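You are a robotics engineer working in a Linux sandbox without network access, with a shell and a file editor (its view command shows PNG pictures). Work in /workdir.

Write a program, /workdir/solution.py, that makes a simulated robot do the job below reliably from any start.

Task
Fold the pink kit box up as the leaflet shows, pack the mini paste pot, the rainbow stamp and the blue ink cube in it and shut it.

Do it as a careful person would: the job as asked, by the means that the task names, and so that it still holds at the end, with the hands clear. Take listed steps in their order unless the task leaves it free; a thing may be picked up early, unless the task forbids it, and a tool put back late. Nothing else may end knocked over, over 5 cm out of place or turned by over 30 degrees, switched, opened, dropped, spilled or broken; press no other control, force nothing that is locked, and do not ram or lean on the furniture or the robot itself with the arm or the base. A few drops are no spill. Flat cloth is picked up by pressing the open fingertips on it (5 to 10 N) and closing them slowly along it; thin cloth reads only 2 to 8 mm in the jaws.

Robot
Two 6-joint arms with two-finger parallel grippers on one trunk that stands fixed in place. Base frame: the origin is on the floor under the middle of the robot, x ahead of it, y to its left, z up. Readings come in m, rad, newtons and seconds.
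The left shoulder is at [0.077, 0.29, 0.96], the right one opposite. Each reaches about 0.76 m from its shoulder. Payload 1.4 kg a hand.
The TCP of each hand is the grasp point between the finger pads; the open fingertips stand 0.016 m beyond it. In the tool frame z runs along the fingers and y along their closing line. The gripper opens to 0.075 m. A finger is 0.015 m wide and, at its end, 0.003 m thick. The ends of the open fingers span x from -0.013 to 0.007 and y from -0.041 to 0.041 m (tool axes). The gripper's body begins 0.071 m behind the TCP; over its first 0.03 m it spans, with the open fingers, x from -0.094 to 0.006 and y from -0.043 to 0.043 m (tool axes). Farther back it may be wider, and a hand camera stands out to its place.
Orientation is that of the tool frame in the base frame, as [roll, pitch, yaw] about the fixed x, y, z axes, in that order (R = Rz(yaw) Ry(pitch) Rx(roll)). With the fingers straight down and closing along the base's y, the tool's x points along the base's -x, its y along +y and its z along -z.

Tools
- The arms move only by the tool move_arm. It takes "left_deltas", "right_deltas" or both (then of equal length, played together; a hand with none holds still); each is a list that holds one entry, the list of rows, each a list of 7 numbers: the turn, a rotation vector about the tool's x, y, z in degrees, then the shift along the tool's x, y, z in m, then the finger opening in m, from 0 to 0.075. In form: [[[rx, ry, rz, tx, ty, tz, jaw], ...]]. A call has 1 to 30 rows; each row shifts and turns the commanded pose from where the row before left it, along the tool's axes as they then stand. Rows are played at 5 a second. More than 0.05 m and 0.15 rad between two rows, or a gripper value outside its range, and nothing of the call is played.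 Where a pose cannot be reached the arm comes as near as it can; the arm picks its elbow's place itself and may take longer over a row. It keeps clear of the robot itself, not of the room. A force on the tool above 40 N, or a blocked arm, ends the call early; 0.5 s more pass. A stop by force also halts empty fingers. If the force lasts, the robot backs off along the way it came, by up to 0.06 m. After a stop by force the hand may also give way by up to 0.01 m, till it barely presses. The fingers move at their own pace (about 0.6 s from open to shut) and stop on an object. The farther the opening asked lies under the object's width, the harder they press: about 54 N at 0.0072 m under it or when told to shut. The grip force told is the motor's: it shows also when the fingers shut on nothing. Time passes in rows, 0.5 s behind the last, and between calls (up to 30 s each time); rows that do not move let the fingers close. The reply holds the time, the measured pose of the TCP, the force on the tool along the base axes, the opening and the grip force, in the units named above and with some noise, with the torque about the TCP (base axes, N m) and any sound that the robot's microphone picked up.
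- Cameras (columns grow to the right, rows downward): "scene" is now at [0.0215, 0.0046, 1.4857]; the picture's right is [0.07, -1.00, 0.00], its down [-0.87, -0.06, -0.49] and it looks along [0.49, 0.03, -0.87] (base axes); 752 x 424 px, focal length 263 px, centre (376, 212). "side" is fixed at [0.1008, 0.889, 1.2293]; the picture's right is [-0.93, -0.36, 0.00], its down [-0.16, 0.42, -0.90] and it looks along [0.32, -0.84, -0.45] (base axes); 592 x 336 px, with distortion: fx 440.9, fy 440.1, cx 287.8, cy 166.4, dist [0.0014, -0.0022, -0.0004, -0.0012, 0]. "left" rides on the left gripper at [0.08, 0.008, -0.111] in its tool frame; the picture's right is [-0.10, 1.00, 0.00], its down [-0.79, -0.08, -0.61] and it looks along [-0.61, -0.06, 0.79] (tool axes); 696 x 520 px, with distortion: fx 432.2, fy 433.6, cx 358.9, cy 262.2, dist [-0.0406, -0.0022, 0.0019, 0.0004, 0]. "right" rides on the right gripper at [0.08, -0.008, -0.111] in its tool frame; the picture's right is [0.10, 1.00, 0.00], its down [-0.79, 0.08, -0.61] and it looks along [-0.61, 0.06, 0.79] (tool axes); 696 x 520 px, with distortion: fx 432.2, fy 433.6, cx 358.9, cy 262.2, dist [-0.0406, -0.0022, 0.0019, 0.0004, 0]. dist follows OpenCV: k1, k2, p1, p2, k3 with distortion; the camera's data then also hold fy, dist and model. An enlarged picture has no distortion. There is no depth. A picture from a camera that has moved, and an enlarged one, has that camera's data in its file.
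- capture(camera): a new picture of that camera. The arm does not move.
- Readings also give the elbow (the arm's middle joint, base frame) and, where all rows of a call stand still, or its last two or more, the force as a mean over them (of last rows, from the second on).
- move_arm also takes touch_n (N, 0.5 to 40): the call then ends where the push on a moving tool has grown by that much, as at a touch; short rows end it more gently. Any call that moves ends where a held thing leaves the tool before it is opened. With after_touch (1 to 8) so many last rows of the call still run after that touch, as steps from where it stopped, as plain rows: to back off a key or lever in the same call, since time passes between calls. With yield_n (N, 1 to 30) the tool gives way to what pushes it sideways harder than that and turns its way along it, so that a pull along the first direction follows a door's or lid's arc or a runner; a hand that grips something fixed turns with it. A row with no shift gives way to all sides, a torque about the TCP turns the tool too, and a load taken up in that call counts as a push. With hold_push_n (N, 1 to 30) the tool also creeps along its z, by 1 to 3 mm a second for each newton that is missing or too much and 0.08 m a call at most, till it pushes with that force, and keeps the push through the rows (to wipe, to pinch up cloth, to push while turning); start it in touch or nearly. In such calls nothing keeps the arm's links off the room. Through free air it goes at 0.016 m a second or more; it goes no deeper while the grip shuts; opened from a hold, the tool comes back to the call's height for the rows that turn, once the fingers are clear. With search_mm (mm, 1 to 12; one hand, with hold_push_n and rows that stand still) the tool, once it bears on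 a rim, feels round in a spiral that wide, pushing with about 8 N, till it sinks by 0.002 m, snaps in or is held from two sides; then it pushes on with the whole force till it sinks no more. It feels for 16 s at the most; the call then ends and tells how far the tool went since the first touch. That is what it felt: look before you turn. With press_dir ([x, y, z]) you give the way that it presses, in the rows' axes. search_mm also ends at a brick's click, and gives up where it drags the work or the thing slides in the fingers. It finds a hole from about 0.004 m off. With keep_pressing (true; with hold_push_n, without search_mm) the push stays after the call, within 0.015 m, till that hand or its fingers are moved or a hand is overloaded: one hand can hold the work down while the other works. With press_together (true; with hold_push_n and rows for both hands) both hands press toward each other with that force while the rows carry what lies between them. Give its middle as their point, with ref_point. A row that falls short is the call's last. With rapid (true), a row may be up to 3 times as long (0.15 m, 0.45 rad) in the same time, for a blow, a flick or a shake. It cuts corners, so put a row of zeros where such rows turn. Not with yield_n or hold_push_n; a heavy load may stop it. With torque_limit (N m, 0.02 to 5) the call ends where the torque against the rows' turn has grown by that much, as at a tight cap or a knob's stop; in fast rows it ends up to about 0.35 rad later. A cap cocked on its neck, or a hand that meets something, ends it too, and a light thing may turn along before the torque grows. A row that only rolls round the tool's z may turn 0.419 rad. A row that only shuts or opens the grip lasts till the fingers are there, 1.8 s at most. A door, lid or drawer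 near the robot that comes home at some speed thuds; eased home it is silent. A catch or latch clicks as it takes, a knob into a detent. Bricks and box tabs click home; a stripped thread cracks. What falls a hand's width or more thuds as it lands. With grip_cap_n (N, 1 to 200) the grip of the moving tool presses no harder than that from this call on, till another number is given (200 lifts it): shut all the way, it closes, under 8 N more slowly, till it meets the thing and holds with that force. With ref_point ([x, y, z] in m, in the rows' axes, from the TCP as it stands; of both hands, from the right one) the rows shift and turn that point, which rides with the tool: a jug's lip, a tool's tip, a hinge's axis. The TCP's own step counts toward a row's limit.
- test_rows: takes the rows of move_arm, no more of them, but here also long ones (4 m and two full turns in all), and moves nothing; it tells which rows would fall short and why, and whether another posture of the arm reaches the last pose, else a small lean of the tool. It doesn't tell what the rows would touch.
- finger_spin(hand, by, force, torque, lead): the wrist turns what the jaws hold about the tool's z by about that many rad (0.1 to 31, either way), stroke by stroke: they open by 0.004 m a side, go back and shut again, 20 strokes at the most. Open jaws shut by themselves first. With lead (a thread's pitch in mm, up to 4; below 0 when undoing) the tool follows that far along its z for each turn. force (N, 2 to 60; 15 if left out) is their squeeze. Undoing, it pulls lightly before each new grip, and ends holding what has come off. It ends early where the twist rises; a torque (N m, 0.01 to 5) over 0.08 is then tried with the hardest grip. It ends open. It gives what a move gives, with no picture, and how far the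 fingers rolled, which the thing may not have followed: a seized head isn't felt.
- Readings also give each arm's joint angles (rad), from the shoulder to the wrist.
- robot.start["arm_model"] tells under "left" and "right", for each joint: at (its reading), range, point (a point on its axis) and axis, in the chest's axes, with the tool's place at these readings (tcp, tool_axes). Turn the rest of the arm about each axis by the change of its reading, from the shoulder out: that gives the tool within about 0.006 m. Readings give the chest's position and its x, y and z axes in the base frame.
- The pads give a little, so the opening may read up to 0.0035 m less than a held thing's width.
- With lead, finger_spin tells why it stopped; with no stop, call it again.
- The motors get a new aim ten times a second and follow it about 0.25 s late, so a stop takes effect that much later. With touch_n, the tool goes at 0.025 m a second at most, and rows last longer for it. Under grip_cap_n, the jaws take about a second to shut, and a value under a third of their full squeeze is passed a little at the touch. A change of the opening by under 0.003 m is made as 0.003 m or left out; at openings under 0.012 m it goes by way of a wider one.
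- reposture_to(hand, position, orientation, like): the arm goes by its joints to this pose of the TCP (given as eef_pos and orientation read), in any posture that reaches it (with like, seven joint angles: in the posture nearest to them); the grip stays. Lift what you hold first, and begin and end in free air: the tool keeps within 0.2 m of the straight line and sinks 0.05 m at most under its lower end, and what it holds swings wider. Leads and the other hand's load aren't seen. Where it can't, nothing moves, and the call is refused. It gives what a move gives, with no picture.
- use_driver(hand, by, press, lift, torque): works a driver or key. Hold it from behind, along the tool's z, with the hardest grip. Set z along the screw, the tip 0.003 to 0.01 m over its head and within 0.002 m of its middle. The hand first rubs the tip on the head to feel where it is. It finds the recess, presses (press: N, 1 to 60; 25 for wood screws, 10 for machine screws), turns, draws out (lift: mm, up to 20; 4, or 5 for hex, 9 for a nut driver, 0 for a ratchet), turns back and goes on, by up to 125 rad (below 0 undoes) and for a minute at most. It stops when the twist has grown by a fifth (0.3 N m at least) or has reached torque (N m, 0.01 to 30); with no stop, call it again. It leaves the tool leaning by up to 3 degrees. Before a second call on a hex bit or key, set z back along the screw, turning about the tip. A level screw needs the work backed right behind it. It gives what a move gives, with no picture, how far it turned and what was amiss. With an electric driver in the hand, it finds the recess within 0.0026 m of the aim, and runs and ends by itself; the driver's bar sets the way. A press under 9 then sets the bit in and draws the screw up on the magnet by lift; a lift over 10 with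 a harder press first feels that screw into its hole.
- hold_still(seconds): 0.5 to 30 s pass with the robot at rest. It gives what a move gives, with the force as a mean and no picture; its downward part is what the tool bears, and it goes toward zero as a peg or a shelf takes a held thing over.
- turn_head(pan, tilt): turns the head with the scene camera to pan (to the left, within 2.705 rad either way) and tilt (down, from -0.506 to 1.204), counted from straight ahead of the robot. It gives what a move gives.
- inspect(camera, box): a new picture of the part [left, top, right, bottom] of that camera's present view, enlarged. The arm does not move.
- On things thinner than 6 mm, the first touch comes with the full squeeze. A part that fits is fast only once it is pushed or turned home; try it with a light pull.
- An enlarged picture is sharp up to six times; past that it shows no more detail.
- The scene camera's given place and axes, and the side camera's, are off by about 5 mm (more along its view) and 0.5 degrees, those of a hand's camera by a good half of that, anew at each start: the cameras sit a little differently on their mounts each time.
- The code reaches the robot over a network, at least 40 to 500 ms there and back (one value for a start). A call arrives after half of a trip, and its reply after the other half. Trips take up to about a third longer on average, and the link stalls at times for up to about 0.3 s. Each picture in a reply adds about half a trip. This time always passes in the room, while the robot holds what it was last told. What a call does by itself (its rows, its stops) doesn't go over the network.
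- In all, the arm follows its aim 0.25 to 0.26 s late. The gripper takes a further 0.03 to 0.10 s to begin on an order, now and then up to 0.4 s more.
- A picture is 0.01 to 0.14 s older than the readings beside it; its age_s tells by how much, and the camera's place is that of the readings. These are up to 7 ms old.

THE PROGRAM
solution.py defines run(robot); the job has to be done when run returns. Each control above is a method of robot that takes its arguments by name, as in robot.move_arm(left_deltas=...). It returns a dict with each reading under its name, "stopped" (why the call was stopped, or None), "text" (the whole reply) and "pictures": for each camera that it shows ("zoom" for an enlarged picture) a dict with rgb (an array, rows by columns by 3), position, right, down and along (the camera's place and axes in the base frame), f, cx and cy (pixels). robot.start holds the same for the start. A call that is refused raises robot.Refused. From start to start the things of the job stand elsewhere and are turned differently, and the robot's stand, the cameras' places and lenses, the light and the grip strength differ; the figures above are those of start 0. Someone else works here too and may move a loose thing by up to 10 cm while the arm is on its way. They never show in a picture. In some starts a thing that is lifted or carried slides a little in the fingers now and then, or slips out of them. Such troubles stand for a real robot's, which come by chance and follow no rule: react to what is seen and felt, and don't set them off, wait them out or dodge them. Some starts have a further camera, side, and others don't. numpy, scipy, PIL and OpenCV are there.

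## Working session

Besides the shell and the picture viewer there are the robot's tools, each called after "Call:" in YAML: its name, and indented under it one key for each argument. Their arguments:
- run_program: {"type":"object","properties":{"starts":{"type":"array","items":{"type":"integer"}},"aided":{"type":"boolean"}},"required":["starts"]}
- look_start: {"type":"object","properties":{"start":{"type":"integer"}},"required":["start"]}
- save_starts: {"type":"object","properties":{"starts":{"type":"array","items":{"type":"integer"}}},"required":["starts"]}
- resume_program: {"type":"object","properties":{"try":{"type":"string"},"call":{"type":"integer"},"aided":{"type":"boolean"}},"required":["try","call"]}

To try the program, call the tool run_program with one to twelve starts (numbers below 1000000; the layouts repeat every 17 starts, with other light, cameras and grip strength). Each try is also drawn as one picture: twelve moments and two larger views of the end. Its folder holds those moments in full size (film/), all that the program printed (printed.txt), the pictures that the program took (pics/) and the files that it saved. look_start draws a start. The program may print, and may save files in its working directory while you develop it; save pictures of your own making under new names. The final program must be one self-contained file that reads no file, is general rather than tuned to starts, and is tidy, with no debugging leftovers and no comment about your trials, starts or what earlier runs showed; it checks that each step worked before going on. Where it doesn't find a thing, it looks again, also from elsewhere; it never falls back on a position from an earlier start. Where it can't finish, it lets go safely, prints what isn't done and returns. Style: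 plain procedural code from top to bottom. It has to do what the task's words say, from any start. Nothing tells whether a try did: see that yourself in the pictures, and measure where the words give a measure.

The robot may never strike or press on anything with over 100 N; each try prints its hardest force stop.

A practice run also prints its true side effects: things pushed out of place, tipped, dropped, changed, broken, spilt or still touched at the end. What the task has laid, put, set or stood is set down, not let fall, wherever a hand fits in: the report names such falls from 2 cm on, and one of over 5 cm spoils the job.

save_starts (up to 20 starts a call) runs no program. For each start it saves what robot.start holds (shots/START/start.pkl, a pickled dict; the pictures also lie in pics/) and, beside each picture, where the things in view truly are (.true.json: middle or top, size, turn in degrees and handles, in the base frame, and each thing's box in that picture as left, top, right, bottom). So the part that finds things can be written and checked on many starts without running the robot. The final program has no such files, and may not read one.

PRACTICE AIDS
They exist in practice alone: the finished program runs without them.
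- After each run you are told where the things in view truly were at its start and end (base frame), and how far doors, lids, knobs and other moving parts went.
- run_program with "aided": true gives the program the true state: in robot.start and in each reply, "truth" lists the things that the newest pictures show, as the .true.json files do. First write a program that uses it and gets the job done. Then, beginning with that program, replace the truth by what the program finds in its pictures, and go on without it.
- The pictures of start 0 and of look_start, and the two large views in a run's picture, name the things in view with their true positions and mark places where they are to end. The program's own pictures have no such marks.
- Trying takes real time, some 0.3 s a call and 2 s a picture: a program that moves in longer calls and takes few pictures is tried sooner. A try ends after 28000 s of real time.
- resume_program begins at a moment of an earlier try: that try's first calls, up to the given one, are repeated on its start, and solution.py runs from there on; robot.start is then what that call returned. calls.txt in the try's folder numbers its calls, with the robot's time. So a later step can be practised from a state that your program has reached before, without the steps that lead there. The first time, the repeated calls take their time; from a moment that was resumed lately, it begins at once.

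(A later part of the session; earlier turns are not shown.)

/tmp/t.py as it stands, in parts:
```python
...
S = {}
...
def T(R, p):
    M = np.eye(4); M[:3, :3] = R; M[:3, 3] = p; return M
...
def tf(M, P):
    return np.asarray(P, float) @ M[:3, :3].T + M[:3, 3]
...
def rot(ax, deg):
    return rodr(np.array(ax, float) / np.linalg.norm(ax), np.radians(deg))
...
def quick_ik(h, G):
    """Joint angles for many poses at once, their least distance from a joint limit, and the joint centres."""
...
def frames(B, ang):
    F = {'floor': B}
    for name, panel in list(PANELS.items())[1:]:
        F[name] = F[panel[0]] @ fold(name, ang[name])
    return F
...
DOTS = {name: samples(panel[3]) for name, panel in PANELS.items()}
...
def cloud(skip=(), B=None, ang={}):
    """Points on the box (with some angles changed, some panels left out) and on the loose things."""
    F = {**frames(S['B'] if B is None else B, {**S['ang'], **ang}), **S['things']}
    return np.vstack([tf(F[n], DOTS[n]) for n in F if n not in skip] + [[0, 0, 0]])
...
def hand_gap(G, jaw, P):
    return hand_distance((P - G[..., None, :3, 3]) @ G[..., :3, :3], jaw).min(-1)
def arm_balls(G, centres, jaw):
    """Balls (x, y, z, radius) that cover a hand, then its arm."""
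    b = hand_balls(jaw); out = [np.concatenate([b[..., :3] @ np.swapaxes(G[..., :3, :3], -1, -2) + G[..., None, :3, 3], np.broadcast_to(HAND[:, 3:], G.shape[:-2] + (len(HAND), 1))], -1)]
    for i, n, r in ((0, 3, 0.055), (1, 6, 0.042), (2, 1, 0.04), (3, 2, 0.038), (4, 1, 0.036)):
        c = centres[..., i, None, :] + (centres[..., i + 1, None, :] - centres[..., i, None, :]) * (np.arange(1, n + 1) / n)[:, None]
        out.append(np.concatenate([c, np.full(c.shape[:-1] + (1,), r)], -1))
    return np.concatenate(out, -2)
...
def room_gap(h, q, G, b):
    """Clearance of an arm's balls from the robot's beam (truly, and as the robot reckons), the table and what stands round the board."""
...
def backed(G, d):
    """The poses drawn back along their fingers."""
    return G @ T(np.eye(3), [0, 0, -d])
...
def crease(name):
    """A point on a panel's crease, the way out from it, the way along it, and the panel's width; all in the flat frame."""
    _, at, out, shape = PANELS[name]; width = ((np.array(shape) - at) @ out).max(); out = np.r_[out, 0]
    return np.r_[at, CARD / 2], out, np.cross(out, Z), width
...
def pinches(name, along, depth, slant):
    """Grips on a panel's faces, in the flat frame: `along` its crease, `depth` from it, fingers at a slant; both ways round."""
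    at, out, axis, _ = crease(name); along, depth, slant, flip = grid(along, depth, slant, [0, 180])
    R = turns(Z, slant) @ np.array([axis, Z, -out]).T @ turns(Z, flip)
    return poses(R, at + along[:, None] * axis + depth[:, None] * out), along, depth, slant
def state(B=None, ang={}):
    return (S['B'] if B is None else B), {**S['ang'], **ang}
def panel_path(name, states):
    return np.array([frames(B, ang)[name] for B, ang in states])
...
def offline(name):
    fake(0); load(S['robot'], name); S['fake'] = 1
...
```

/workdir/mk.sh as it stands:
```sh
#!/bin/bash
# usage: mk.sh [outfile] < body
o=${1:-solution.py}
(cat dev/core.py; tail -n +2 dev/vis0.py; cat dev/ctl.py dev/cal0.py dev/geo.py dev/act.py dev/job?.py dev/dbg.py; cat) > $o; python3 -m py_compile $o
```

```bash
cd /workdir; cat dev/job1.py dev/job2.py
```

```text
# ---- the sides --------------------------------------------------------------------------
def overhang(y):
    return -BOARD[0] - tf(inv(S['board']) @ S['B'], np.stack([0 * y - 0.1332, y, 0 * y], -1))[..., 0]
def slide_blank(way):
    """Draw the blank toward the robot by its far edge."""
    B = S['B']; y, lean, out = grid(np.arange(-0.08, 0.095, 0.015), np.arange(0, 50, 6), [0.005, 0.008, 0.012]); jaw = 0.05
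    R = B[:3, :3] @ turns(Y, -lean) @ DOWN; at = [0.004, 0, 0.016]; P = lambda x, z, dy=0: tf(B, np.c_[x + 0 * y, y + dy, z + 0 * y])
    G = np.stack([poses(R, P(0.1332 + out, 0.035), at), poses(R, P(0.1332 + out, 0), at), poses(R, P(0.1352 - way, 0), at)], 1)
    inside = np.minimum(on_board(P(0.1332 + out, 0, -jaw / 2)), on_board(P(0.1332 + out, 0, jaw / 2)))
    cost = lean / 30 + 15 * np.abs(y - 0.04) + 150 * (0.012 - out) + np.where(inside < 0.002, np.inf, 0)
    plans = {h: best(h, G, jaw, cost, cloud(PANELS), rival=[]) for h in H}; h = min(H, key=lambda h: plans[h][1])
    if plans[h][1] == np.inf: raise Trouble('no hand reaches the far edge of the blank')
    i = plans[h][0]; G = G[i]; note('slide', h, way, y[i], lean[i], out[i]); rest(other(h)); travel(h, G[0], jaw)
    line(**{h: moved(G[1], 0.005 * Z)}); settle(h); line(**{h: [G[1]] * 3}, push={h: -4 * Z}); push = B[:3, :3] @ [-3, 0, -4]; goal = G[2]
    for _ in range(3):
        line(**{h: goal}, step=0.004, push={h: push}); short = (tf(here(h), at) - tf(G[2], at)) @ B[:3, 0]
        if short < 0.004: break
        goal = moved(goal, -min(short, 0.012) * B[:3, 0])
    line(**{h: [moved(here(h), 0.004 * Z)] * 2}); line(**{h: moved(aim(h), 0.04 * Z)}, step=0.02)
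    S['B'] = moved(B, -way * B[:3, 0])
LIFT_JAW = 0.04
def lift_plans():
    """Motions in which the inner face of the outer finger raises the near side by its overhanging edge."""
    B = S['B']; y, lean, slant, flip = grid(np.arange(-0.06, 0.061, 0.02), [11, 16, 21], np.arange(-36, 37, 12), [0, 180])
    R = B[:3, :3] @ turns(Y, -lean) @ turns(X, slant) @ turns(Z, 90 + flip) @ DOWN
    at = np.c_[0 * y + 0.001, -np.sign(R[:, :, 1] @ B[:3, 0]) * LIFT_JAW / 2, 0 * y + 0.0095]
    t = np.radians((90 - lean)[:, None] * np.linspace(0, 1, 13)); x = -0.081 - 0.0525 * np.c_[np.full((len(y), 2), 1.15), np.cos(t)]
    z = np.c_[0 * y + 0.04, 0 * y, 0.0525 * np.sin(t)] + 0.0005
    G = poses(R[:, None], tf(B, np.stack([x, y[:, None] + 0 * x, z], -1)), at[:, None])
    cost = (21 - lean) / 15 + np.abs(slant) / 30 + 10 * np.abs(y) + np.where(overhang(y) < 0.009, np.inf, 60 * np.maximum(0, 0.015 - overhang(y)))
    return G, cost, lean, y
def lift_near_side(G, lean, P):
    B = S['B']; h = 'right'
    travel(h, G[0], LIFT_JAW); pin('left', P, 18)
    line(right=moved(G[1], 0.008 * Z)); settle(h); line(right=G[1], step=0.003)
    t = np.radians(np.linspace(0, 90 - lean, 13)); squeeze = np.minimum(7.5, 4.5 * np.tan(np.maximum(0, np.radians(68 - lean) - t))); bend = np.minimum(2.8, 10 * t)
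    F = np.c_[squeeze * np.cos(t) + bend * np.sin(t), 0 * t, bend * np.cos(t) - squeeze * np.sin(t)] @ B[:3, :3].T
    line(right=G[2], step=0.002, push={h: F[0] / 3}); line(right=[G[2]] * 3, push={h: F[0]})
    line(right=list(G[3:]), step=0.02, push={h: F[1:]}); rep(h, 'up')
    S['ang']['left side'] = 90 - lean; deep = backed(G[-1], -0.02)
    line(right=deep, step=0.004, push={h: F[-1] / 2 + 2 * deep[:3, 2]}); rep(h, 'deep')
    line(right=moved(deep, np.sign(G[0, :3, 1] @ B[:3, 0]) * G[0, :3, 1] * (0.001 - LIFT_JAW / 2)), step=0.0041, jaws={h: [0.032, 0.024, 0.016, 0, 0]}, push={h: F[-1] / 2})
    grip(right=0); took(h, 'left side'); rep(h, 'shut'); unpin('left'); rest('left')
def took(h, name):
    """Note how a hand, as it truly stands, holds a panel."""
    a = S['arm'][h]; a['aim'] = a['q']; a['push'] = np.zeros(3)
    S['held'][h] = (name, inv(panel_path(name, [state()])[0]) @ aim(h))
def wall_grips(name):
    G, along, depth, slant = pinches(name, np.arange(-0.045, 0.046, 0.015), [0.036], np.arange(-40, 41, 10))
    if name == 'front wall': G = moved(G, 0.0023 * Z)
    return G, np.abs(slant) / 40 + 8 * np.abs(along)
def capture_plans(name, B):
    """Motions in which open jaws come over the raised edge of a flat side and bend it up as they shut."""
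    grips, along, _, slant = pinches(name, np.arange(-0.06, 0.061, 0.02), [0.041], np.arange(-30, 31, 15)); out = []
    edge = np.r_[np.array(PANELS[name][2]) * 0.1332, CARD / 2]
    for end in range(40, 69, 4):
        jaw = np.linspace(0.027 * np.tan(np.radians(end)), 0, 7); E = (B @ fold(name, end - np.degrees(np.arctan(jaw / 0.027))) @ np.r_[edge, 1])[:, :3]
        F = B @ fold(name, end); G = moved((F @ grips)[:, None], E - E[-1] + F[:3, 2] * jaw[:, None] / 2)
        out.append((np.concatenate([backed(G[:, :1], 0.05), G], 1), np.abs(slant) / 30 + 8 * np.abs(grips[:, 1, 3] - 0.02) + (max(0, end - 48) / 10) ** 2, np.full(len(G), end)))
    return [np.concatenate(v) for v in zip(*out)]
def capture(h, name):
    G, cost, end = capture_plans(name, S['B']); i = choose('take the ' + name, h, G[:, [0, 1, 7]], 0.05, cost, cloud([name, 'floor']))
    G = G[i]; jaw = np.linspace(0.027 * np.tan(np.radians(end[i])), 0, 7); note('capture', end[i])
    travel(h, G[0], min(0.075, jaw[0] + 0.012)); line(**{h: backed(G[1], 0.012)}); settle(h, tol=0.0015); line(**{h: G[1]}, step=0.004); rep(h, 'over')
    line(**{h: list(G[1:])}, step=1, jaws={h: np.where(jaw < 0.012, 0, jaw)}); grip(**{h: 0})
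    S['ang'][name] = end[i]; took(h, name); rep(h, 'captured')
def tipped(B, s, deg, lift=0, pivot=0.081):
    """The box's pose with its side s raised by turning it about the other crease."""
    return moved(B @ poses(rot(Y, -s * deg), np.array([-s * pivot, 0, 0]), [-s * pivot, 0, 0]), lift * Z)
def seesaw_plans():
    """Motions in which shut fingers press the overhanging edge down, so that the blank tips up; and the blank's pose then."""
    B = S['B']; ends = overhang(np.array([-0.08, 0.08])); deg = np.degrees(np.arcsin(0.008 / max(ends.max(), 0.012))) - 2
    up = S['board'] @ tipped(np.eye(4), 1, deg, 0, BOARD[0]) @ inv(S['board']) @ B
    R, lean = stances(25); y, k = grid(np.arange(-0.07, 0.071, 0.02), range(len(R))); k = k.astype(int); P = np.c_[0 * y - 0.1285, y, 0 * y + CARD]
    G = poses(R[k, None], np.stack([tf(B, P) + 0.04 * Z, tf(B, P), tf(up, P)], 1) + 0.0035 * Z, BALL)
    return G, lean[k] / 20 + 200 * (ends.max() - overhang(y)) + 5 * np.abs(y), up
def first_side():
    """Slide the blank over the board's edge, then get hold of one side: the near one by its edge, or else the far one by tipping it up."""
    def plans():
        G, cost, lean, _ = lift_plans(); score, _, i, P = with_pin(['right'], G[:, [0, 1, 8, 14]], LIFT_JAW, cost, cloud(PANELS))
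        note('lift', score); return score, G[i], lean[i], P
    def after(way):
        B = S['B']; S['B'] = moved(B, -way * S['board'][:3, 0]); score = plans()[0]; S['B'] = B
        return score
    for _ in range(6):
        score, *plan = plans(); way = 0.016 - overhang(np.array(-0.04))
        if score < 7: lift_near_side(*plan); return 'right'
        if way < 0.004 or after(way) > 6:
            way = 0.018 - overhang(np.array([-0.08, 0.08])).max()
            if way < 0.003: break
        slide_blank(way); rest('left'); rest('right'); look()
    else: raise Trouble("the blank does not slide over the board's edge")
    G, cost, up = seesaw_plans(); B = S['B']; skip = ['left side', 'left front ear', 'left back ear']
    G = G[choose('tip the blank up', 'right', G, 0, cost, [cloud(skip), cloud(skip), cloud(skip, up)])]
    travel('right', G[0], 0); line(right=moved(G[1], 0.006 * Z)); settle('right'); line(right=[G[1], G[2]], step=0.002, push={'right': -3 * Z}); line(right=[G[2]] * 3, push={'right': -6 * Z})
    S['B'] = up; rep('right', 'tipped'); look(); capture('left', 'right side')
    line(right=[aim('right')] * 2); leave('right'); rest('right')
    return 'left'
def placement():
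    """Where the box is best folded: square to the robot, on the board, and clear of what stands about."""
    x, y, yaw = grid(np.arange(0.35, 0.46, 0.01), np.arange(-0.04, 0.2, 0.01), np.arange(-6, 37, 3))
    B = poses(turns(Z, yaw), np.c_[x, y, 0 * x + S['board'][2, 3]]); at = lambda P: np.array(P) @ np.swapaxes(B[:, :3, :3], 1, 2) + B[:, None, :3, 3]
    inside = on_board(at([[0.081, 0.02, 0], [-0.081, 0.02, 0], [0, -0.0845, 0], [0, 0.0845, 0]])).min(1)
    u, v, _ = tf(inv(S['board']), at([[0.1222, 0.276, 0], [0.0615, 0.3422, 0], [0.1332, -0.14, 0], [0.1332, 0.14, 0], [-0.0615, 0.3422, 0]])).T
    P = np.einsum('nji,nkj->nki', B[:, :3, :3], np.array([M[:3, 3] for M in S['things'].values()]) - B[:, None, :3, 3])
    crowded = (cdist(P.reshape(-1, 3)[:, :2], footprint([np.eye(4)])).min(1) < 0.041).reshape(len(B), -1).sum(1)
    cost = 0.5 * crowded + ((x - 0.39) / 0.025) ** 2 + ((y - 0.06) / 0.04) ** 2 + (yaw / 15) ** 2 + np.where((inside < 0.012) | (u.max(0) > 0.19) | (v.max(0) > 0.42), np.inf, 0)
    note('place', *[v[cost.argmin()] for v in (x, y, yaw)])
    return B[cost.argmin()]
def carry(walls, B):
    """Take the box by a wall and set it down at B."""
    ang = {wall: max(S['ang'][wall], 75) for wall, _ in S['held'].values()}
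    states = [state(moved(S['B'], 0.008 * Z), ang), state(moved(B, 0.008 * Z), ang), state(B, ang)]
    h = hold(walls, states); follow(states); rep(h, 'placed')
def bend(h, name, most):
    """Turn the held panel as far as the arm allows, bring it back to where it will stay, and let go."""
    for deg in range(most, 90, -6):
        if can_follow(h, [state(ang={name: a}) for a in (90, deg)]): break
    note('bend', deg); follow([state(ang={name: deg})], {h: -4 * Z}); dwell(8 if deg > 130 else 2)
    follow([state(ang={name: max(66, 0.55 * deg)})], {h: -2 * Z}); let_go(h); S['ang'][name] = 0.55 * deg
def view(h, target, far=0.3):
    """Bring a hand's camera over a point, with open fingers."""
    R, lean = stances(49); C = nominal_mount(h); aim_ = unit(C[:3, :3] @ [0, -0.2, 1]); way = R @ aim_
    G = poses(R, target - far * way, C[:3, 3])[:, None]; cost = 6 * (1 + way[:, 2]) + 0.2 * np.abs(quick_ik(h, G)[0][:, 0] - S['arm'][h]['aim']).max(1)
    travel(h, G[choose('look', h, G, 0.075, cost, need=0.02), 0], 0.075)
# ---- the loose things --------------------------------------------------------------------
def thing_grips(name):
    """Grips from above in a thing's own frame, their cost, and the width between the fingers."""
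    turn, lean = grid(np.arange(0, 360, 30 if name == POT else 90), np.arange(-54, 55, 6)); width = np.where(turn % 180, *SIZES[name][:2])
    height = 0.013 + max(0, S['board'][2, 3] - S['things'][name][2, 3])
    return poses(turns(Z, turn) @ turns(Y, lean) @ DOWN, np.tile(height * Z, (len(turn), 1)), [-0.001, 0, 0.008]), np.abs(lean) / 20 + 50 * (width - 0.035), width
def shift_thing(name, spots, cost):
    """Pick a thing up and set it down on the best of the spots."""
    grips, price, width = thing_grips(name); near = cloud([name]); G = S['things'][name] @ grips; found = (np.inf,)
    G = np.stack([moved(G, 0.085 * Z), backed(G, 0.045), G], 1)
    for h in H:
        price_h = price + np.array([best(h, G[i:i + 1], width[i] + 0.024, 0, near, 0.002, [])[1] for i in range(len(G))])
        for i in np.argsort(price_h)[:14]:
            if price_h[i] >= found[0]: break
            P = spots @ grips[i]; P = np.stack([moved(P, 0.085 * Z), P], 1); j, score = best(h, P, width[i] + 0.014, cost, near, 0.004, [], 20)
            if price_h[i] + score < found[0]: found = (price_h[i] + score, h, i, j, P[j])
    if found[0] == np.inf: raise Trouble('no hand finds a way to move the ' + name)
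    score, h, i, j, P = found; G = G[i]; note('move', name, h, score, price[i], spots[j, :2, 3].round(2))
    rest(other(h)); travel(h, G[1], min(0.075, width[i] + 0.024)); was = S['things'][name]; look()
    if np.linalg.norm(S['things'][name][:3, 3] - was[:3, 3]) > 0.005: return shift_thing(name, spots, cost)
    line(**{h: backed(G[2], 0.028)}); settle(h, tol=0.0015); line(**{h: G[2]}, step=0.007); settle(h, tol=0.002)
    send({h: [(S['arm'][h]['cmd'], 0)]}, grip_cap_n=15); rep(h, 'grip'); line(**{h: G[0]}, step=0.015)
    del S['things'][name]; travel(h, P[0]); line(**{h: moved(P[1], 0.008 * Z)}, step=0.015); settle(h, tol=0.002); line(**{h: moved(P[1], -0.002 * Z)}, step=0.004); rep(h, 'down')
    send({h: [(S['arm'][h]['cmd'], width[i] + 0.014)]}, grip_cap_n=200); line(**{h: P[0]}, step=0.015); S['things'][name] = spots[j]
def footprint(boxes):
    return np.vstack([tf(B, DOTS[n]) for B in boxes for n in PANELS])[::2, :2]
def clear_way(boxes):
    """Set aside the things that lie where the flat blank is to go."""
    zone = footprint(boxes); u, v, yaw = grid(np.arange(-0.135, 0.136, 0.015), np.arange(-0.375, 0, 0.015), np.arange(0, 180, 30))
    spots = S['board'] @ poses(turns(Z, yaw), np.c_[u, v, 0 * u]); room = cdist(spots[:, :2, 3], zone).min(1)
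    for name in SIZES:
        if cdist([S['things'][name][:2, 3]], zone).min() > 0.04: continue
        apart = cdist(spots[:, :2, 3], [M[:2, 3] for n, M in S['things'].items() if n != name]).min(1); k = (room > 0.05) & (apart > 0.06)
        shift_thing(name, spots[k], 25 * np.maximum(0, 0.09 - room[k]) + 25 * np.maximum(0, 0.09 - apart[k])); look()
def pack(name):
    x, y, yaw = grid([-0.033, 0.033], [-0.03, 0.036], np.arange(0, 360, 15)); spots = S['B'] @ poses(turns(Z, yaw), np.c_[x, y, 0 * x + CARD])
    k = cdist(spots[:, :2, 3], [M[:2, 3] for n, M in S['things'].items() if n != name]).min(1) > 0.052
    shift_thing(name, spots[k], np.abs((yaw[k] + 45) % 90 - 45) / 60)
```

```bash
cd /workdir; cat dev/job3.py dev/dbg.py dev/cal0.py dev/vis0.py
```

```text
# ---- the front wall -----------------------------------------------------------------------
def on_face(name, ang, r):
    """The point of a panel's outer face that lies r from the middle of its crease, in the box's frame."""
    at, out, _, _ = crease(name)
    return tf(frames(np.eye(4), {**S['ang'], **ang})[name], at + r * out - CARD / 2 * Z)
def leaning(point, lean):
    """A tool that stands on a point and leans toward the box's front, with its fingers shutting across the front wall."""
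    return T(rot(X, lean) @ DOWN, point)
def variants(P, most=30):
    """The motion P shifted along the wall, slanted and turned about, with the cost of each."""
    along, slant, flip = grid([-0.04, -0.02, 0, 0.02], np.arange(-most, most + 1, 10), [0, 180])
    G = moved(np.array(P) @ poses(turns(Y, slant) @ turns(Z, flip), np.zeros((len(flip), 3)), [0.001, 0, 0.015])[:, None], along[:, None, None] * X)
    return S['B'] @ G, 15 * np.abs(along) + np.abs(slant) / 20
def rolled(a, b):
    top = min(0.85 * b, 97)
    return {'front wall': a, 'wall top': top, 'inner wall': b - top}
def front_angles():
    return S['ang']['front wall'], S['ang']['wall top'] + S['ang']['inner wall']
FRONT = ['front wall', 'wall top', 'inner wall', 'left front ear', 'right front ear']
def roll_plans():
    """Shut fingers push the front wall up and roll the inner wall over it."""
    a, b = front_angles(); steps = [(t, b) for t in np.linspace(a, 72, 4)] + [(90, t) for t in np.linspace(b, 150, 9)]
    P = [leaning(on_face('inner wall', rolled(a, b), 0.02), np.interp(b, [20, 150], [55, 12])) for a, b in steps]
    P = [moved(P[0], [0, -0.045, 0.04]), moved(P[0], [0, -0.045, -0.003])] + P
    b = np.radians([0, 0] + [b for _, b in steps]); push = np.c_[0 * b, np.cos(b), -np.sin(b)] * np.interp(range(len(b)), [2, 3, 6, 8], [0, 1.2, 1.2, 8])[:, None]
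    return *variants(P), push @ S['B'][:3, :3].T
def squeeze_plans(a, b):
    """One finger pushes the front wall up; the other then draws the inner wall down against it."""
    P = [leaning(on_face('front wall', rolled(t, b), 0.03), np.interp(t, [a, 90], [max(38, 92 - a), 38])) @ T(np.eye(3), [0, 0.035, 0]) for t in np.linspace(a, 90, 4)]; jaws = [0.07] * 6
    P = [backed(moved(P[0], -0.008 * Y), 0.06), moved(P[0], -0.008 * Y)] + P
    for b, r, low in ((80, 0.033, 0.03), (95, 0.033, 0.028), (110, 0.033, 0.026), (125, 0.034, 0.024), (140, 0.034, 0.022), (155, 0.035, 0.02), (168, 0.035, 0.018)):
        inner, outer = on_face('inner wall', rolled(90, b), r), on_face('front wall', rolled(90, b), low); span = inner - outer
        P.append(leaning((inner + outer) / 2, np.degrees(np.arctan2(span[2], span[1])))); jaws.append(np.linalg.norm(span))
    return *variants(P), np.array(jaws)
def roll_front():
    h = 'right'; wall = 'left side'; G, cost, push = roll_plans(); some = [0, 1, 2, 6, 9, 12, 14]
    G = G[choose('roll the inner wall', h, G[:, some], 0, cost, [cloud()] + [cloud(FRONT)] * 6, 0.002, [])]
    Q, cost, jaws = squeeze_plans(50, 85); Q = Q[choose('squeeze the front wall', h, Q, jaws, cost + np.abs(quick_ik(h, Q[:, -1])[0] - quick_ik(h, G[-1])[0])[:, 5], cloud(FRONT), 0.002, [])]
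    grips, cost = wall_grips(wall); up = [state(ang={wall: 92})]; P, near = hold_motions(wall, up, grips)
    j = choose('brace', 'left', P, 0.012, cost + 30 * np.maximum(0, 0.03 - grips[:, 1, 3]), near, 0.002, np.vstack([swept(h, G[some], 0), swept(h, Q[::2], jaws[::2])]))
    done = {**{n: 90 for n in FRONT}, 'left side': 90, 'right side': 90}
    if S.get('dry'): S['ang'].update(done); return
    rest(h); grasp('left', wall, P[j, 1]); follow([state()], {'left': -12 * Z})
    travel(h, G[0], 0); line(right=G[1]); settle(h, tol=0.002); line(right=list(G[2:6]), step=1, push={h: push[2:6]}); rep(h, 'up')
    follow(up, {'left': -12 * Z}); rep('left', 'braced')
    for k in range(6, len(G), 3): line(right=list(G[k:k + 3]), step=1, turn=20, push={h: push[k:k + 3]}); rep(h, 'roll')
    bear(h, push[-1], unit(push[-1])); rep(h, 'borne'); dwell(2)
    line(right=list(G[-2:-6:-1]), step=1, turn=20, push={h: push[-2:-6:-1] * [[0.6], [0.4], [0.2], [0]]}); line(right=moved(G[-5], 0.05 * Z), step=0.015); rep(h, 'off')
    S['ang'].update(rolled(50, 85)); travel(h, Q[0], jaws[0]); line(right=Q[1]); settle(h, tol=0.002); rep(h, 'at'); snap(h); inward = S['B'][:3, 1]
    line(right=list(Q[2:6]), step=1, turn=20, push={h: np.outer([0, 2, 3, 4], inward)}); rep(h, 'up'); snap(h)
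    for k in range(6, len(Q)):
        line(right=Q[k], step=0.006, jaws={h: jaws[k]}, push={h: 3 * inward - np.interp(k, [6, 9, 12], [1, 4, 1]) * Z}); rep(h, str(k))
    S['ang'].update(done)
def squeeze(h, newton, jaw=0):
    send({h: [(S['arm'][h]['cmd'], jaw)]}, grip_cap_n=newton)
def seat(h):
    """Squeeze the doubled wall shut, then draw its inner half down into the slots with a light grip."""
    squeeze(h, 200); dwell(1); rep(h, 'shut'); took(h, 'front wall'); line(**{h: [aim(h)] * 2})
    squeeze(h, 12); dwell(1); line(**{h: [aim(h)] * 3}, push={h: -12 * Z}); line(**{h: [aim(h)] * 3}, push={h: -22 * Z}); dwell(1); rep(h, 'down')
    line(**{h: [aim(h)] * 3}); squeeze(h, 200, 0.02); rep(h, 'open'); del S['held'][h]
import sys; sys.path.insert(0, "/workdir/dev")
def note(*a):
    if S.get('verbose', 1): print(*[round(float(x), 3) if isinstance(x, (float, np.floating)) else x for x in a])
def from_truth(t):
    t = {a['name'].replace('pink kit box ', '').replace('lid flap', 'flap'): a for a in t}
    for n in PANELS:
        if n in t and 'now' in t[n]: S['ang'][n] = t[n]['now']
    if 'pink kit box' in t:
        b = t['pink kit box']; B0 = T(rot(Z, b['yaw']), [*b['centre'][:2], b['centre'][2] - 0.001]); flat = b['tilt'] == 0 and b['centre'][2] < 0.7395
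        if flat: B0[2, 3] = 0.738
        ns = [n for n in PANELS if n in t and 'pivot' in t[n]]; mk = lambda x: B0 @ T(Rv(x[:3] * [1 - flat, 1 - flat, 1]), x[3:] * [1, 1, 1 - flat])
        def res(x):
            F = frames(mk(x), S['ang']); out = list(tf(mk(x), [0, 0, CARD / 2]) - b['centre'])
            for n in ns:
                d = tf(inv(F[PANELS[n][0]]), t[n]['pivot']) - np.r_[PANELS[n][1], CARD / 2]; c = np.cross(np.r_[PANELS[n][2], 0], Z)
                out += list(d - c * (d @ c) * ('ear' in n or 'wing' in n))
            return np.r_[out, x * 1e-3]
        S['B'] = mk(least_squares(res, np.zeros(6)).x)
    if 'black project board' in t:
        b = t['black project board']; S['board'] = T(rot(Z, b['yaw'] + 90), [*b['centre'][:2], 0.738])
    for n in ('mini paste pot', 'rainbow stamp', 'blue ink cube'):
        if n in t: S['things'][n] = T(rot(Z, t[n]['yaw']), np.array(t[n]['centre']) - SIZES[n][2] / 2 * Z)
def look():
    if not S.get('fake'): from_truth(snap('scene')['truth'] + snap('right')['truth'])
def rep(h, tag='', at=TIP):
    if not S.get('fake'): print(tag, *(miss(h) * 1e3).round(0).astype(int), 'F', *force(h).round(0).astype(int), 'g%.0f' % (1e3 * S['r'][h + '_finger_gap']), ' '.join(w for w in angles().split() if w.split('=')[0] in S.get('show', '').split() or not S.get('show')))
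def begin(s):
    import sys; sys.path.insert(0, '/workdir/dev'); import shots
    S.update(ang={n: 0.0 for n in PANELS}, things={}, held={}, spring=20, s=s); from_truth(shots.truth(s).values())
class Fake:
    def __init__(self, s):
        import shots; self.start = shots.start(s)
def fake(s):
    global send, settle
    def send(cmds, **kw):
        for h, c in cmds.items():
            a = S['arm'][h]; a['cmd'], a['jaw'] = c[-1]; a['q'] = a['aim']; S['r'][h + '_finger_gap'] = a['jaw']
        S['rows'] = S.get('rows', 0) + len(c)
    def settle(*a, **k): pass
    S.clear(); setup(Fake(s)); begin(s); S['fake'] = 1
def save_(tag):
    if not S.get('fake'): save('a%d%s' % (S['s'], tag))
def guard(f, *a):
    import traceback
    try: f(*a)
    except Trouble as e:
        print('TROUBLE', e, [t.name for t in traceback.extract_tb(e.__traceback__)][1:]); save('trouble')
def offline(name):
    fake(0); load(S['robot'], name); S['fake'] = 1
def survey(h='left'):
    rest(other(h)); view(h, tf(S['B'], [0, 0.05, 0]))
    if not S.get('fake'): from_truth(snap('scene')['truth'] + snap(h)['truth']); print(angles(h))
def why(h, G, jaw, cost, near, n=4):
    q, room, c = quick_ik(h, G); print('reach', (room.min(1) > 0.07).sum(), 'of', len(G), 'per pose', (room > 0.07).sum(0)); cost = cost + 0 * room[:, 0]
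    ok = np.flatnonzero(room.min(1) > 0.07)
    if not len(ok): i = room.min(1).argmax(); print(np.degrees(q[i]).round(), room[i]); return
    for i in ok[np.argsort(cost[ok])][:n]:
        b = arm_balls(G[i], c[i], jaw); sets = near if isinstance(near, list) else [near] * G.shape[1]
        print(i, 'room', room[i].min().round(2), 'fixed', (room_gap(h, q[i], G[i], b) * 1e3).round(), 'near', [round(1e3 * float(hand_gap(g, j, P))) for g, j, P in zip(G[i], np.broadcast_to(jaw, len(sets)), sets)])
def spy():
    global with_pin
    old = with_pin
    def with_pin(hands, G, jaw, cost, near, *a):
        r = old(hands, G, jaw, cost, near, *a)
        if r[0] == np.inf:
            for h in hands: why(h, G, jaw, cost, near)
        return r
def hand_ok(G, B):
    pts = tf(G, [[0, .04, .016], [0, -.04, .016], [.1, 0, -.12], [-.1, .06, -.06], [-.1, -.06, -.06], [-0.044, 0, -0.2], [-0.12, 0, -0.2]])
    return pts[:, 2].min() > 0.80 and tf(inv(B), pts)[:, 0].max() < 0.2 and not ((pts[:, 0] < 0.17) & (pts[:, 2] < 0.97)).any()
def calibrate(B):
    park = {'left': T(DOWN, [0.2, 0.5, 0.98]), 'right': T(DOWN, [0.22, -0.36, 0.98])}
    swing(**park); obs = []; rng = np.random.default_rng(0)
    for h in H:
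        a = S['arm'][h]; C = []
        while len(C) < 60:
            R = rot([*rng.normal(size=2), 0], rng.uniform(0, 50)) @ rot(Z, rng.uniform(-130, 130)) @ DOWN
            d = R @ [-0.45, 0, 0.89]
            if d[2] > -0.75: continue
            G = T(R, tf(B, [rng.uniform(-.04, .04), rng.uniform(-.08, .06), 0]) - d * rng.uniform(0.24, 0.32) - R @ [0.08, 0, -0.111])
            if not hand_ok(G, B): continue
            q, m = solve(h, G)
            if m > 0.08: C.append(q)
        pick = [min(C, key=lambda q: np.linalg.norm(q - np.mean(C, 0)))]
        while len(pick) < 8: pick.append(max(C, key=lambda q: min(np.linalg.norm((q - p) * [2, 2, 2, 1.5, 1.5, 1]) for p in pick)))
        pick = pick[:1] + sorted(pick[1:], key=lambda q: q[5])
        for q in pick:
            swing(**{h: q}); p = snap(h)
            m = fingermask(dict(p), pose(S['r'], h), 0.075)
            CB, e, ok, d = fitblank(p, inv(eye(p)) @ B, m)
            if (abs(e) < 0.7).sum() > 80 and (abs(e) < 0.7).mean() > 0.75:
                obs.append((h, p['q'][h], CB, np.linalg.cholesky(np.linalg.inv(d['cov'] * 0.3 ** 2 + np.diag([0.0015] * 3 + [0.0004 / 0.3] * 3) ** 2)).T)); e = fitcal(obs, B, h)
        swing(**{h: park[h]})
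        print('cal', len(obs), np.abs(e).mean().round(2), np.degrees(a['x'][[0,1,2,3,4,5,12,13]]).round(1), (a['x'][15:] * 1e3).round(1))
    return B
def fkb(m, Q):
    R = np.broadcast_to(np.eye(3), (len(Q), 3, 3)); p = np.zeros((len(Q), 3))
    for i in range(6):
        a = m['ax'][i]; K = np.array([[0, -a[2], a[1]], [a[2], 0, -a[0]], [-a[1], a[0], 0]]); t = (Q[:, i] - m['at'][i])[:, None, None]
        Ri = np.eye(3) + np.sin(t) * K + (1 - np.cos(t)) * (K @ K); p = p + np.einsum('nij,nj->ni', R, m['pt'][i] - Ri @ m['pt'][i]); R = R @ Ri
    M = np.zeros((len(Q), 4, 4)); M[:, :3, :3] = R; M[:, :3, 3] = p; M[:, 3, 3] = 1
    return M @ m['M']
def fitcal(obs, B, h):
    a = S['arm'][h]; m = a['nom']; obs = [o for o in obs if o[0] == h]
    Q = np.array([o[1] for o in obs]); BC = np.array([inv(o[2]) for o in obs]); W = np.array([o[3] for o in obs])
    pr = np.array([.012] * 3 + [.025] * 3 + [.009] * 3 + [.002] * 3 + [.007, .012, 1e-4, .007, .007, .007])
    def base(x): return T(Rv(x[12:15]), m['pt'][0] - Rv(x[12:15]) @ m['pt'][0] + x[15:18])
    def f(z):
        x = z * pr; E = np.linalg.inv(base(x) @ fkb(m, Q + x[:6]) @ nominal_mount(h) @ T(Rv(x[6:9]), x[9:12])) @ B @ BC
        return np.einsum('nij,nj->ni', W, np.c_[(E[:, 2, 1] - E[:, 1, 2]) / 2, (E[:, 0, 2] - E[:, 2, 0]) / 2, (E[:, 1, 0] - E[:, 0, 1]) / 2, E[:, :3, 3] / 0.3]).ravel()
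    z = least_squares(lambda z: np.r_[f(z), z], np.zeros(18), loss='soft_l1', f_scale=2, max_nfev=30).x; x = z * pr; G = base(x)
    a.update(at=m['at'] - x[:6], pt=tf(G, m['pt']), ax=m['ax'] @ G[:3, :3].T, M=G @ m['M'], mount=T(Rv(x[6:9]), x[9:12]), x=x, base=G)
    return f(z)
def angles(cam='scene'):
    p = snap(cam); t = p['truth']; b = [a for a in t if a['name'] == 'pink kit box']
    sh = lambda n: ''.join(w[0] if w not in ('lid','flap') else w for w in n.split()[3:])
    return ' '.join('%s=%.0f' % (sh(a['name']), a['now']) for a in sorted(t, key=lambda a: a['name']) if 'now' in a and abs(a['now']) > 0.5) + (' | box %s %s t%s' % (b[0]['centre'], b[0]['yaw'], b[0]['tilt']) if b else '')
def zoom(cam, P, half):
    p = S['robot'].start['pictures'][cam]; Xc = tf(inv(campose(p)), P); u, v = pix(p, Xc)
    hh = half / Xc[2] * p['f']; h, w = p['rgb'].shape[:2]; hw = hh * w / h; S['calls'] = S.get('calls', 0) + 1
    return S['robot'].inspect(camera=cam, box=[int(max(0, u - hw)), int(max(0, v - hh)), int(min(w, u + hw)), int(min(h, v + hh))])
def save(name, **kw):
    pickle.dump(({k: v for k, v in S.items() if k != 'robot'}, S['robot'].start if 'start' not in S else S['start'], kw), open('/workdir/state/%s.pkl' % name, 'wb')); print('saved', name, 'at call', S['calls'])
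def load(robot, name):
    s, st, kw = pickle.load(open('/workdir/state/%s.pkl' % name, 'rb')); S.update(s); S['robot'] = robot; S['start'] = st
    robot.start['pictures'] = st['pictures']
    return kw
from core import *
from scipy.ndimage import map_coordinates
HALF=[(0,-.1918),(.0274,-.1918),(.029,-.1938),(.0615,-.1938),(.063,-.1918),(.076,-.1918),(.079,-.1366),(.082,-.1366),None,
 (.0832,-.1418),(.1215,-.1418),(.1318,-.1218),(.1318,-.0826),None,(.1332,-.0826),(.1332,.0826),None,(.1318,.0826),(.1318,.119),(.1215,.139),(.0832,.139),None,
 (.087,.1432),(.0955,.149),(.1045,.161),(.1135,.175),(.1222,.190),(.1222,.2758),(.0775,.2932),None,(.073,.299),(.0615,.3422),(0,.3422),None,
 (.0268,-.0782),(.0634,-.0782),None,(.0634,-.0817),(.0268,-.0817)]
def outline(step=0.004):
    P=[];D=[];I=[]
    for s in (1,-1):
        for k,(a,b) in enumerate(zip(HALF[:-1],HALF[1:])):
            if a is None or b is None: continue
            a=np.array([s*a[0],a[1],0]); b=np.array([s*b[0],b[1],0]); L=np.linalg.norm(b-a)
            if L<0.006: continue
            for t in np.arange(0.002,L-0.0015,step):
                P.append(a+(b-a)*t/L); d=(b-a)/L; D.append(s*np.array([d[1],-d[0],0])); I.append(k)
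    P=np.array(P);D=np.array(D);I=np.array(I)
    D[I>=len(HALF)-6]*=1
    return P,D,I
def campose(p):
    R=np.array([p['right'],p['down'],p['along']]).T
    return T(Ro.from_matrix(R).as_matrix(),p['position'])
def pix(p,Xc):
    z=np.maximum(Xc[...,2],1e-3); x=Xc[...,0]/z; y=Xc[...,1]/z
    if 'dist' in p:
        k1,k2,p1,p2,k3=p['dist']; r2=np.minimum(x*x+y*y,3); g=1+k1*r2+k2*r2**2+k3*r2**3
        x,y=x*g+2*p1*x*y+p2*(r2+2*x*x), y*g+p1*(r2+2*y*y)+2*p2*x*y
    return np.stack([x*p['f']+p['cx'],y*p.get('fy',p['f'])+p['cy']],-1)
def fingermask(p,tool,jaw,grow=0.004):
    C=inv(campose(p))@tool; m=np.zeros(p['rgb'].shape[:2],np.uint8)
    for s in (1,-1):
        for part in ([(.006,.002,.016),(-.005,.002,.016),(.006,.006,-.013),(-.032,.006,-.013)],[(.006,.006,-.013),(-.032,.006,-.013),(.006,.023,-.057),(-.07,.023,-.057)],[(.006,.024,-.05),(-.095,.024,-.05),(.006,.024,-.075),(-.095,.024,-.075)]):
            pts=np.array([(x,s*(jaw/2+y*k),z) for x,y,z in part for k in (0,1)])
            cv2.fillConvexPoly(m,cv2.convexHull(pix(p,tf(C,pts)).astype(np.int32)),1)
    pts=np.array([(x,y,z) for x in(.006,-.095) for y in(-.05,.05) for z in(-.068,-.08)]); cv2.fillConvexPoly(m,cv2.convexHull(pix(p,tf(C,pts)).astype(np.int32)),1)
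    k=int(grow/0.13*p['f'])*2+1
    return cv2.dilate(m,np.ones((k,k)))>0
def fitblank(p,CB,mask,dbg=False,ranges=(40,25,12,6,3,3)):
    # CB: box in camera frame
    im=p['rgb'].astype(np.float32); lin=im[...,0]
    P,N,I=outline(); hh,ww=lin.shape
    pink=cv2.GaussianBlur((im[...,0]-im[...,1]),(0,0),1.0)
    for rg in ranges:
        cam=inv(CB)[:3,3]; PP=P.copy(); PP[:,2]=np.where(((cam-P)*N).sum(1)>0,0.0,0.0015)
        uv=pix(p,tf(CB,PP)); n=pix(p,tf(CB,PP+N*1e-3))-uv; t=pix(p,tf(CB,PP+np.cross(N,Z)*1e-3))-uv; t/=np.linalg.norm(t,axis=1)[:,None]+1e-9
        n=n-t*(n*t).sum(1)[:,None]; n/=np.linalg.norm(n,axis=1)[:,None]+1e-9
        s=np.arange(-rg-2,rg+2.01,0.5); Q=uv[:,None]+n[:,None]*s[None,:,None]
        f=pink if rg>6 else lin
        v=map_coordinates(f,[Q[...,1],Q[...,0]],order=1,cval=np.nan); mm=map_coordinates(mask.astype(np.uint8),[Q[...,1],Q[...,0]],order=0,cval=1)>0
        v[mm]=np.nan; g=np.nan_to_num(v[:,:-4]-v[:,4:],nan=-1); k=g.argmax(1); gi=np.arange(len(k))
        ok=(g[gi,k]>(10 if rg>6 else 25))&(k>1)&(k<g.shape[1]-2)
        if rg>6: ok&=I<len(HALF)-6
        k=np.clip(k,2,g.shape[1]-3); w=np.maximum(g[gi[:,None],k[:,None]+np.arange(-2,3)],0)**2; off=s[k+2]+0.5*(w@np.arange(-2,3))/(w.sum(1)+1e-9)
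        tgt=uv+n*off[:,None]
        def res(x): return ((pix(p,tf(T(Rv(x[:3]),x[3:6]*0.3)@CB,PP[ok]))-tgt[ok])*n[ok]).sum(1)
        o=least_squares(lambda x:np.r_[res(x),x*(50 if rg>12 else 1)],np.zeros(6),loss='cauchy',f_scale=max(.4,rg/8))
        CB=T(Rv(o.x[:3]),o.x[3:6]*0.3)@CB; e=res(o.x)
    sc=np.abs(((pix(p,tf(CB,PP+N*1e-3))-pix(p,tf(CB,PP)))*n).sum(1))
    return CB,e,ok,dict(uv=pix(p,tf(CB,PP)),tgt=tgt,I=I,mm=-e/sc[ok],P=P,cov=np.linalg.inv(o.jac.T@o.jac))
```

```bash
cd /workdir; ls runs | tail -15; ls runs/046_start5 runs/046_start5/pics | head -60; cat runs/046_start5/printed.txt | tail -40; tail -30 solution.py
```

```text
032_start5
033_start5
034_start5
035_start5
036_start5
037_start5
038_start5
039_start5
040_start5
041_start5
042_start5
043_start5
044_start5
045_start5
046_start5
runs/046_start5:
calls.txt
film
film.png
pics
printed.txt
solution.py

runs/046_start5/pics:
497_right.json
497_right.png
498_scene.json
498_scene.png
499_right.json
499_right.png
513_scene.json
513_scene.png
520_scene.json
520_scene.png
526_scene.json
526_scene.png
527_left.json
527_left.png
528_left.json
528_left.png
540_scene.json
540_scene.png
542_scene.json
542_scene.png
550_scene.json
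550_scene.png
561_scene.json
561_scene.png
566_scene.json
566_scene.png
574_scene.json
574_scene.png
576_scene.json
576_scene.png
577_left.json
577_left.png
578_left.json
578_left.png
prefold right lid wing right front wall 2.849
raised 0 0 1 F 0 0 1 g6 fw=90 lid=-1 rlidw=44
down -1 -3 0 F 0 0 1 g6 fw=90 lid=-1
draw back right 0.00
look left 0.36
bw=1 fw=90 iw=92 lbe=94 lfe=90 ls=91 rbe=94 rfe=90 rs=89 wt=87 | box [0.399, 0.056, 0.739] 1.0 t0
saved a5wpre at call 470
sweep left lid wing left 1.261
end -29 6 -10 F 4 0 -3 g0 fw=90 llidw=19
borne -29 6 -10 F 4 0 -4 g0 fw=90 llidw=18
swept -1 -1 -1 F 0 0 1 g0 fw=90 llidw=23 lid=-1
sweep right lid wing left 1.085
end -22 1 -13 F 0 0 0 g0 fw=90 llidw=23
borne 7 2 3 F 0 0 2 g0 fw=90 llidw=23 rlidw=15
swept -2 0 0 F 0 0 0 g0 fw=90 llidw=23
look left 0.36
fw=90 iw=92 lbe=94 lfe=90 ls=91 rbe=94 rfe=90 rs=89 wt=87 | box [0.411, 0.047, 0.739] -7.0 t0
saved a5wings at call 520
    except Trouble as e:
        print('TROUBLE', e, [t.name for t in traceback.extract_tb(e.__traceback__)][1:]); save('trouble')
def offline(name):
    fake(0); load(S['robot'], name); S['fake'] = 1
def survey(h='left'):
    rest(other(h)); view(h, tf(S['B'], [0, 0.05, 0]))
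    if not S.get('fake'): from_truth(snap('scene')['truth'] + snap(h)['truth']); print(angles(h))
def why(h, G, jaw, cost, near, n=4):
    q, room, c = quick_ik(h, G); print('reach', (room.min(1) > 0.07).sum(), 'of', len(G), 'per pose', (room > 0.07).sum(0)); cost = cost + 0 * room[:, 0]
    ok = np.flatnonzero(room.min(1) > 0.07)
    if not len(ok): i = room.min(1).argmax(); print(np.degrees(q[i]).round(), room[i]); return
    for i in ok[np.argsort(cost[ok])][:n]:
        b = arm_balls(G[i], c[i], jaw); sets = near if isinstance(near, list) else [near] * G.shape[1]
        print(i, 'room', room[i].min().round(2), 'fixed', (room_gap(h, q[i], G[i], b) * 1e3).round(), 'near', [round(1e3 * float(hand_gap(g, j, P))) for g, j, P in zip(G[i], np.broadcast_to(jaw, len(sets)), sets)])
def spy():
    global with_pin
    old = with_pin
    def with_pin(hands, G, jaw, cost, near, *a):
        r = old(hands, G, jaw, cost, near, *a)
        if r[0] == np.inf:
            for h in hands: why(h, G, jaw, cost, near)
        return r
def body():
    look(); prefold('right lid wing',['front wall'])
    for h in list(S['held']): let_go(h); rest(h)
    survey(); save('a5wpre')
    for n in ('left lid wing','right lid wing'): sweep(n,158,4)
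    survey(); save('a5wings')
def run(robot):
    load(robot, 'a5w1'); S['show'] = 'fw llidw rlidw bw lid'; guard(body)
```

View /workdir/runs/046_start5/film.png

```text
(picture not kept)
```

```bash
cd /workdir; ls start0/pics; cat shots/5/pics/000_scene.true.json 2>/dev/null | head -c 5000; ls shots/5 shots/5/pics
```

```text
000_left.json
000_left.png
000_right.json
000_right.png
000_scene.json
000_scene.png
000_side.json
000_side.png
{"time_s": 0.0, "things": [{"name": "pink kit box", "centre": [0.432, 0.108, 0.739], "size": [0.162, 0.169, 0.002], "yaw": 0.0, "tilt": 0, "foot_top_z": [0.738, 0.74], "box": [340, 227, 421, 306]}, {"name": "mini paste pot", "centre": [0.266, -0.178, 0.749], "size": [0.04, 0.04, 0.028], "yaw": -130.0, "tilt": 18, "foot_top_z": [0.727, 0.771], "box": [296, 166, 311, 183]}, {"name": "pink kit box inside", "top": [0.432, 0.11, 0.74], "size": [0.136, 0.136], "yaw": 0.0}, {"name": "rainbow stamp", "centre": [0.534, -0.234, 0.749], "size": [0.045, 0.035, 0.022], "yaw": 17.0, "tilt": 0, "foot_top_z": [0.738, 0.76], "box": [236, 249, 253, 267]}, {"name": "blue ink cube", "centre": [0.327, -0.089, 0.748], "size": [0.035, 0.035, 0.02], "yaw": 0.0, "tilt": 0, "foot_top_z": [0.738, 0.758], "box": [317, 196, 334, 213]}, {"name": "pink kit box left side", "centre": [0.325, 0.108, 0.739], "moves": "turns", "axis": [0.0, 1.0, 0.0], "pivot": [0.351, 0.108, 0.739], "now": -0.0, "shut_open": [90.0, 0.0], "box": [362, 223, 425, 247]}, {"name": "pink kit box left back ear", "centre": [0.324, 0.218, 0.739], "handles": [[0.335, 0.239, 0.739]], "moves": "turns", "axis": [1.0, 0.0, 0.0], "pivot": [0.324, 0.19, 0.739], "now": 0.0, "shut_open": [90.0, 0.0], "box": [420, 234, 444, 253]}, {"name": "pink kit box left front ear", "centre": [0.325, -0.004, 0.739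], "handles": [[0.336, -0.026, 0.739]], "moves": "turns", "axis": [-1.0, 0.0, 0.0], "pivot": [0.325, 0.026, 0.739], "now": -0.0, "shut_open": [90.0, 0.0], "box": [342, 206, 364, 226]}, {"name": "black project board", "centre": [0.437, 0.12, 0.734], "size": [0.8, 0.32, 0.008], "yaw": -90.0, "tilt": 0, "foot_top_z": [0.73, 0.738], "box": [221, 171, 546, 384]}, {"name": "pink kit box back wall", "centre": [0.431, 0.219, 0.739], "moves": "turns", "axis": [1.0, 0.0, 0.0], "pivot": [0.431, 0.193, 0.739], "now": -0.0, "shut_open": [90.0, 0.0], "box": [402, 248, 439, 313]}, {"name": "pink kit box front wall", "centre": [0.432, -0.002, 0.739], "moves": "turns", "axis": [-1.0, 0.0, 0.0], "pivot": [0.432, 0.024, 0.739], "now": -0.0, "shut_open": [90.0, 0.0], "box": [321, 220, 361, 284]}, {"name": "pink kit box inner wall", "centre": [0.432, -0.059, 0.739], "handles": [[0.433, -0.076, 0.739]], "moves": "turns", "axis": [-1.0, 0.0, 0.0], "pivot": [0.432, -0.033, 0.739], "now": -0.0, "shut_open": [90.0, 0.0], "box": [303, 216, 341, 276]}, {"name": "pink kit box left lid wing", "centre": [0.332, 0.329, 0.739], "handles": [[0.316, 0.342, 0.739]], "moves": "turns", "axis": [0.0, 1.0, 0.0], "pivot": [0.353, 0.326, 0.739], "now": 0.0, "shut_open": [90.0, 0.0], "box": [441, 246, 496, 275]}, {"name": "pink kit box wall top", "centre": [0.432, -0.031, 0.739], "moves": "turns", "axis": [-1.0, 0.0, 0.0], "pivot": [0.432, -0.028, 0.739], "now": -0.0, "shut_open": [90.0, 0.0], "box": [320, 221, 343, 277]}, {"name": "pink kit box right side", "centre": [0.539, 0.109, 0.739], "moves": "turns", "axis": [0.0, -1.0, 0.0], "pivot": [0.513, 0.109, 0.739], "now": -0.0, "shut_open": [90.0, 0.0], "box": [334, 285, 401, 325]}, {"name": "pink kit box lid", "centre": [0.431, 0.326, 0.739], "moves": "turns", "axis":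 [1.0, 0.0, 0.0], "pivot": [0.431, 0.245, 0.739], "now": 0.0, "shut_open": [90.0, 0.0], "box": [421, 255, 498, 334]}]}shots/5:
pics
start.pkl

shots/5/pics:
000_left.json
000_left.png
000_left.true.json
000_right.json
000_right.png
000_right.true.json
000_scene.json
000_scene.png
000_scene.true.json
000_side.json
000_side.png
000_side.true.json
```

```bash
cd /workdir
./mk.sh /tmp/t.py <<'E'
offline('a5tray'); S['ang'].update({'left back ear':94,'right back ear':94})
import itertools
for name in ('left lid wing','right lid wing'):
    sg = 1 if name[0]=='r' else -1
    at,out,axis,_=crease(name)
    grips,along,depth,slant=pinches(name,np.array([.02,.037,.052])*axis[1],[.03,.038],np.arange(-90,91,15))
    back=-grips[:,:3,2]; k=back[:,1]>-0.1; grips,along,depth,slant=grips[k],along[k]*axis[1]+.218,depth[k],np.abs(slant[k])
    res=[]
    for x,y,yaw,b0,l0,b1,l1 in itertools.product([.39],[.06],[0,15,30],[42],[0,20],[20,42,65,88],[0,30]):
        B=T(rot(Z,yaw),[x,y,.738])
        st=[state(B,{name:t*155,'back wall':b0+(b1-b0)*t,'lid':l0+(l1-l0)*t}) for t in np.linspace(0,1,7)]
        G=panel_path(name,st)@grips[:,None]; G=np.concatenate([backed(G[:,:1],.05),G],1)
        q,room,c=quick_ik('left',G); room=room.min(1); room[np.abs(np.diff(q,axis=1)).max((1,2))>1.5]=-1
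        for i in np.argsort(-room)[:6]:
            if room[i]<0.1: break
            b=arm_balls(G[i],c[i],.006); fx=room_gap('left',q[i],G[i],b).min()
            gap=min(hand_gap(G[i,j+1],.002,cloud([name,'flap'],*st[j])) for j in (0,5,6)); gf=hand_gap(G[i,-1],.002,tf(frames(*st[-1])['flap'],DOTS['flap']))
            if fx>0.005 and gap>0: res.append((round(room[i],2),yaw,l0,b1,l1,'grip',along[i].round(3),depth[i],slant[i],int(np.sign(grips[i,2,1])),'gap',round(gap*1e3),round(gf*1e3)))
    print(name,len(res))
    for yaw in (0,15,30):
        for r in sorted([r for r in res if r[1]==yaw],key=lambda r:-r[0])[:6]: print(*r)
E
time python3 /tmp/t.py
```

```text
left lid wing 10
0.32 30 20 20 30 grip 0.27 0.038 60.0 1 gap 8 0
0.32 30 20 42 0 grip 0.27 0.038 60.0 1 gap 8 0
0.3 30 20 65 0 grip 0.27 0.03 60.0 1 gap 5 0
0.3 30 20 65 0 grip 0.27 0.038 60.0 1 gap 8 0
0.29 30 20 42 30 grip 0.27 0.038 90.0 1 gap 2 0
0.29 30 20 65 0 grip 0.27 0.038 90.0 1 gap 2 0
right lid wing 34
0.13 15 0 65 30 grip 0.27 0.038 90.0 -1 gap 3 0
0.13 15 20 65 30 grip 0.27 0.038 90.0 -1 gap 3 0
0.39 30 0 88 0 grip 0.27 0.038 90.0 -1 gap 3 0
0.39 30 20 88 0 grip 0.27 0.038 90.0 -1 gap 3 0
0.34 30 0 42 30 grip 0.255 0.03 75.0 -1 gap 1 0
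0.33 30 0 65 0 grip 0.255 0.03 75.0 -1 gap 1 0
0.32 30 0 42 30 grip 0.255 0.038 75.0 -1 gap 2 0
0.32 30 0 65 0 grip 0.255 0.038 75.0 -1 gap 2 0
real	0m1.707s
user	0m1.731s
sys	0m0.092s
```

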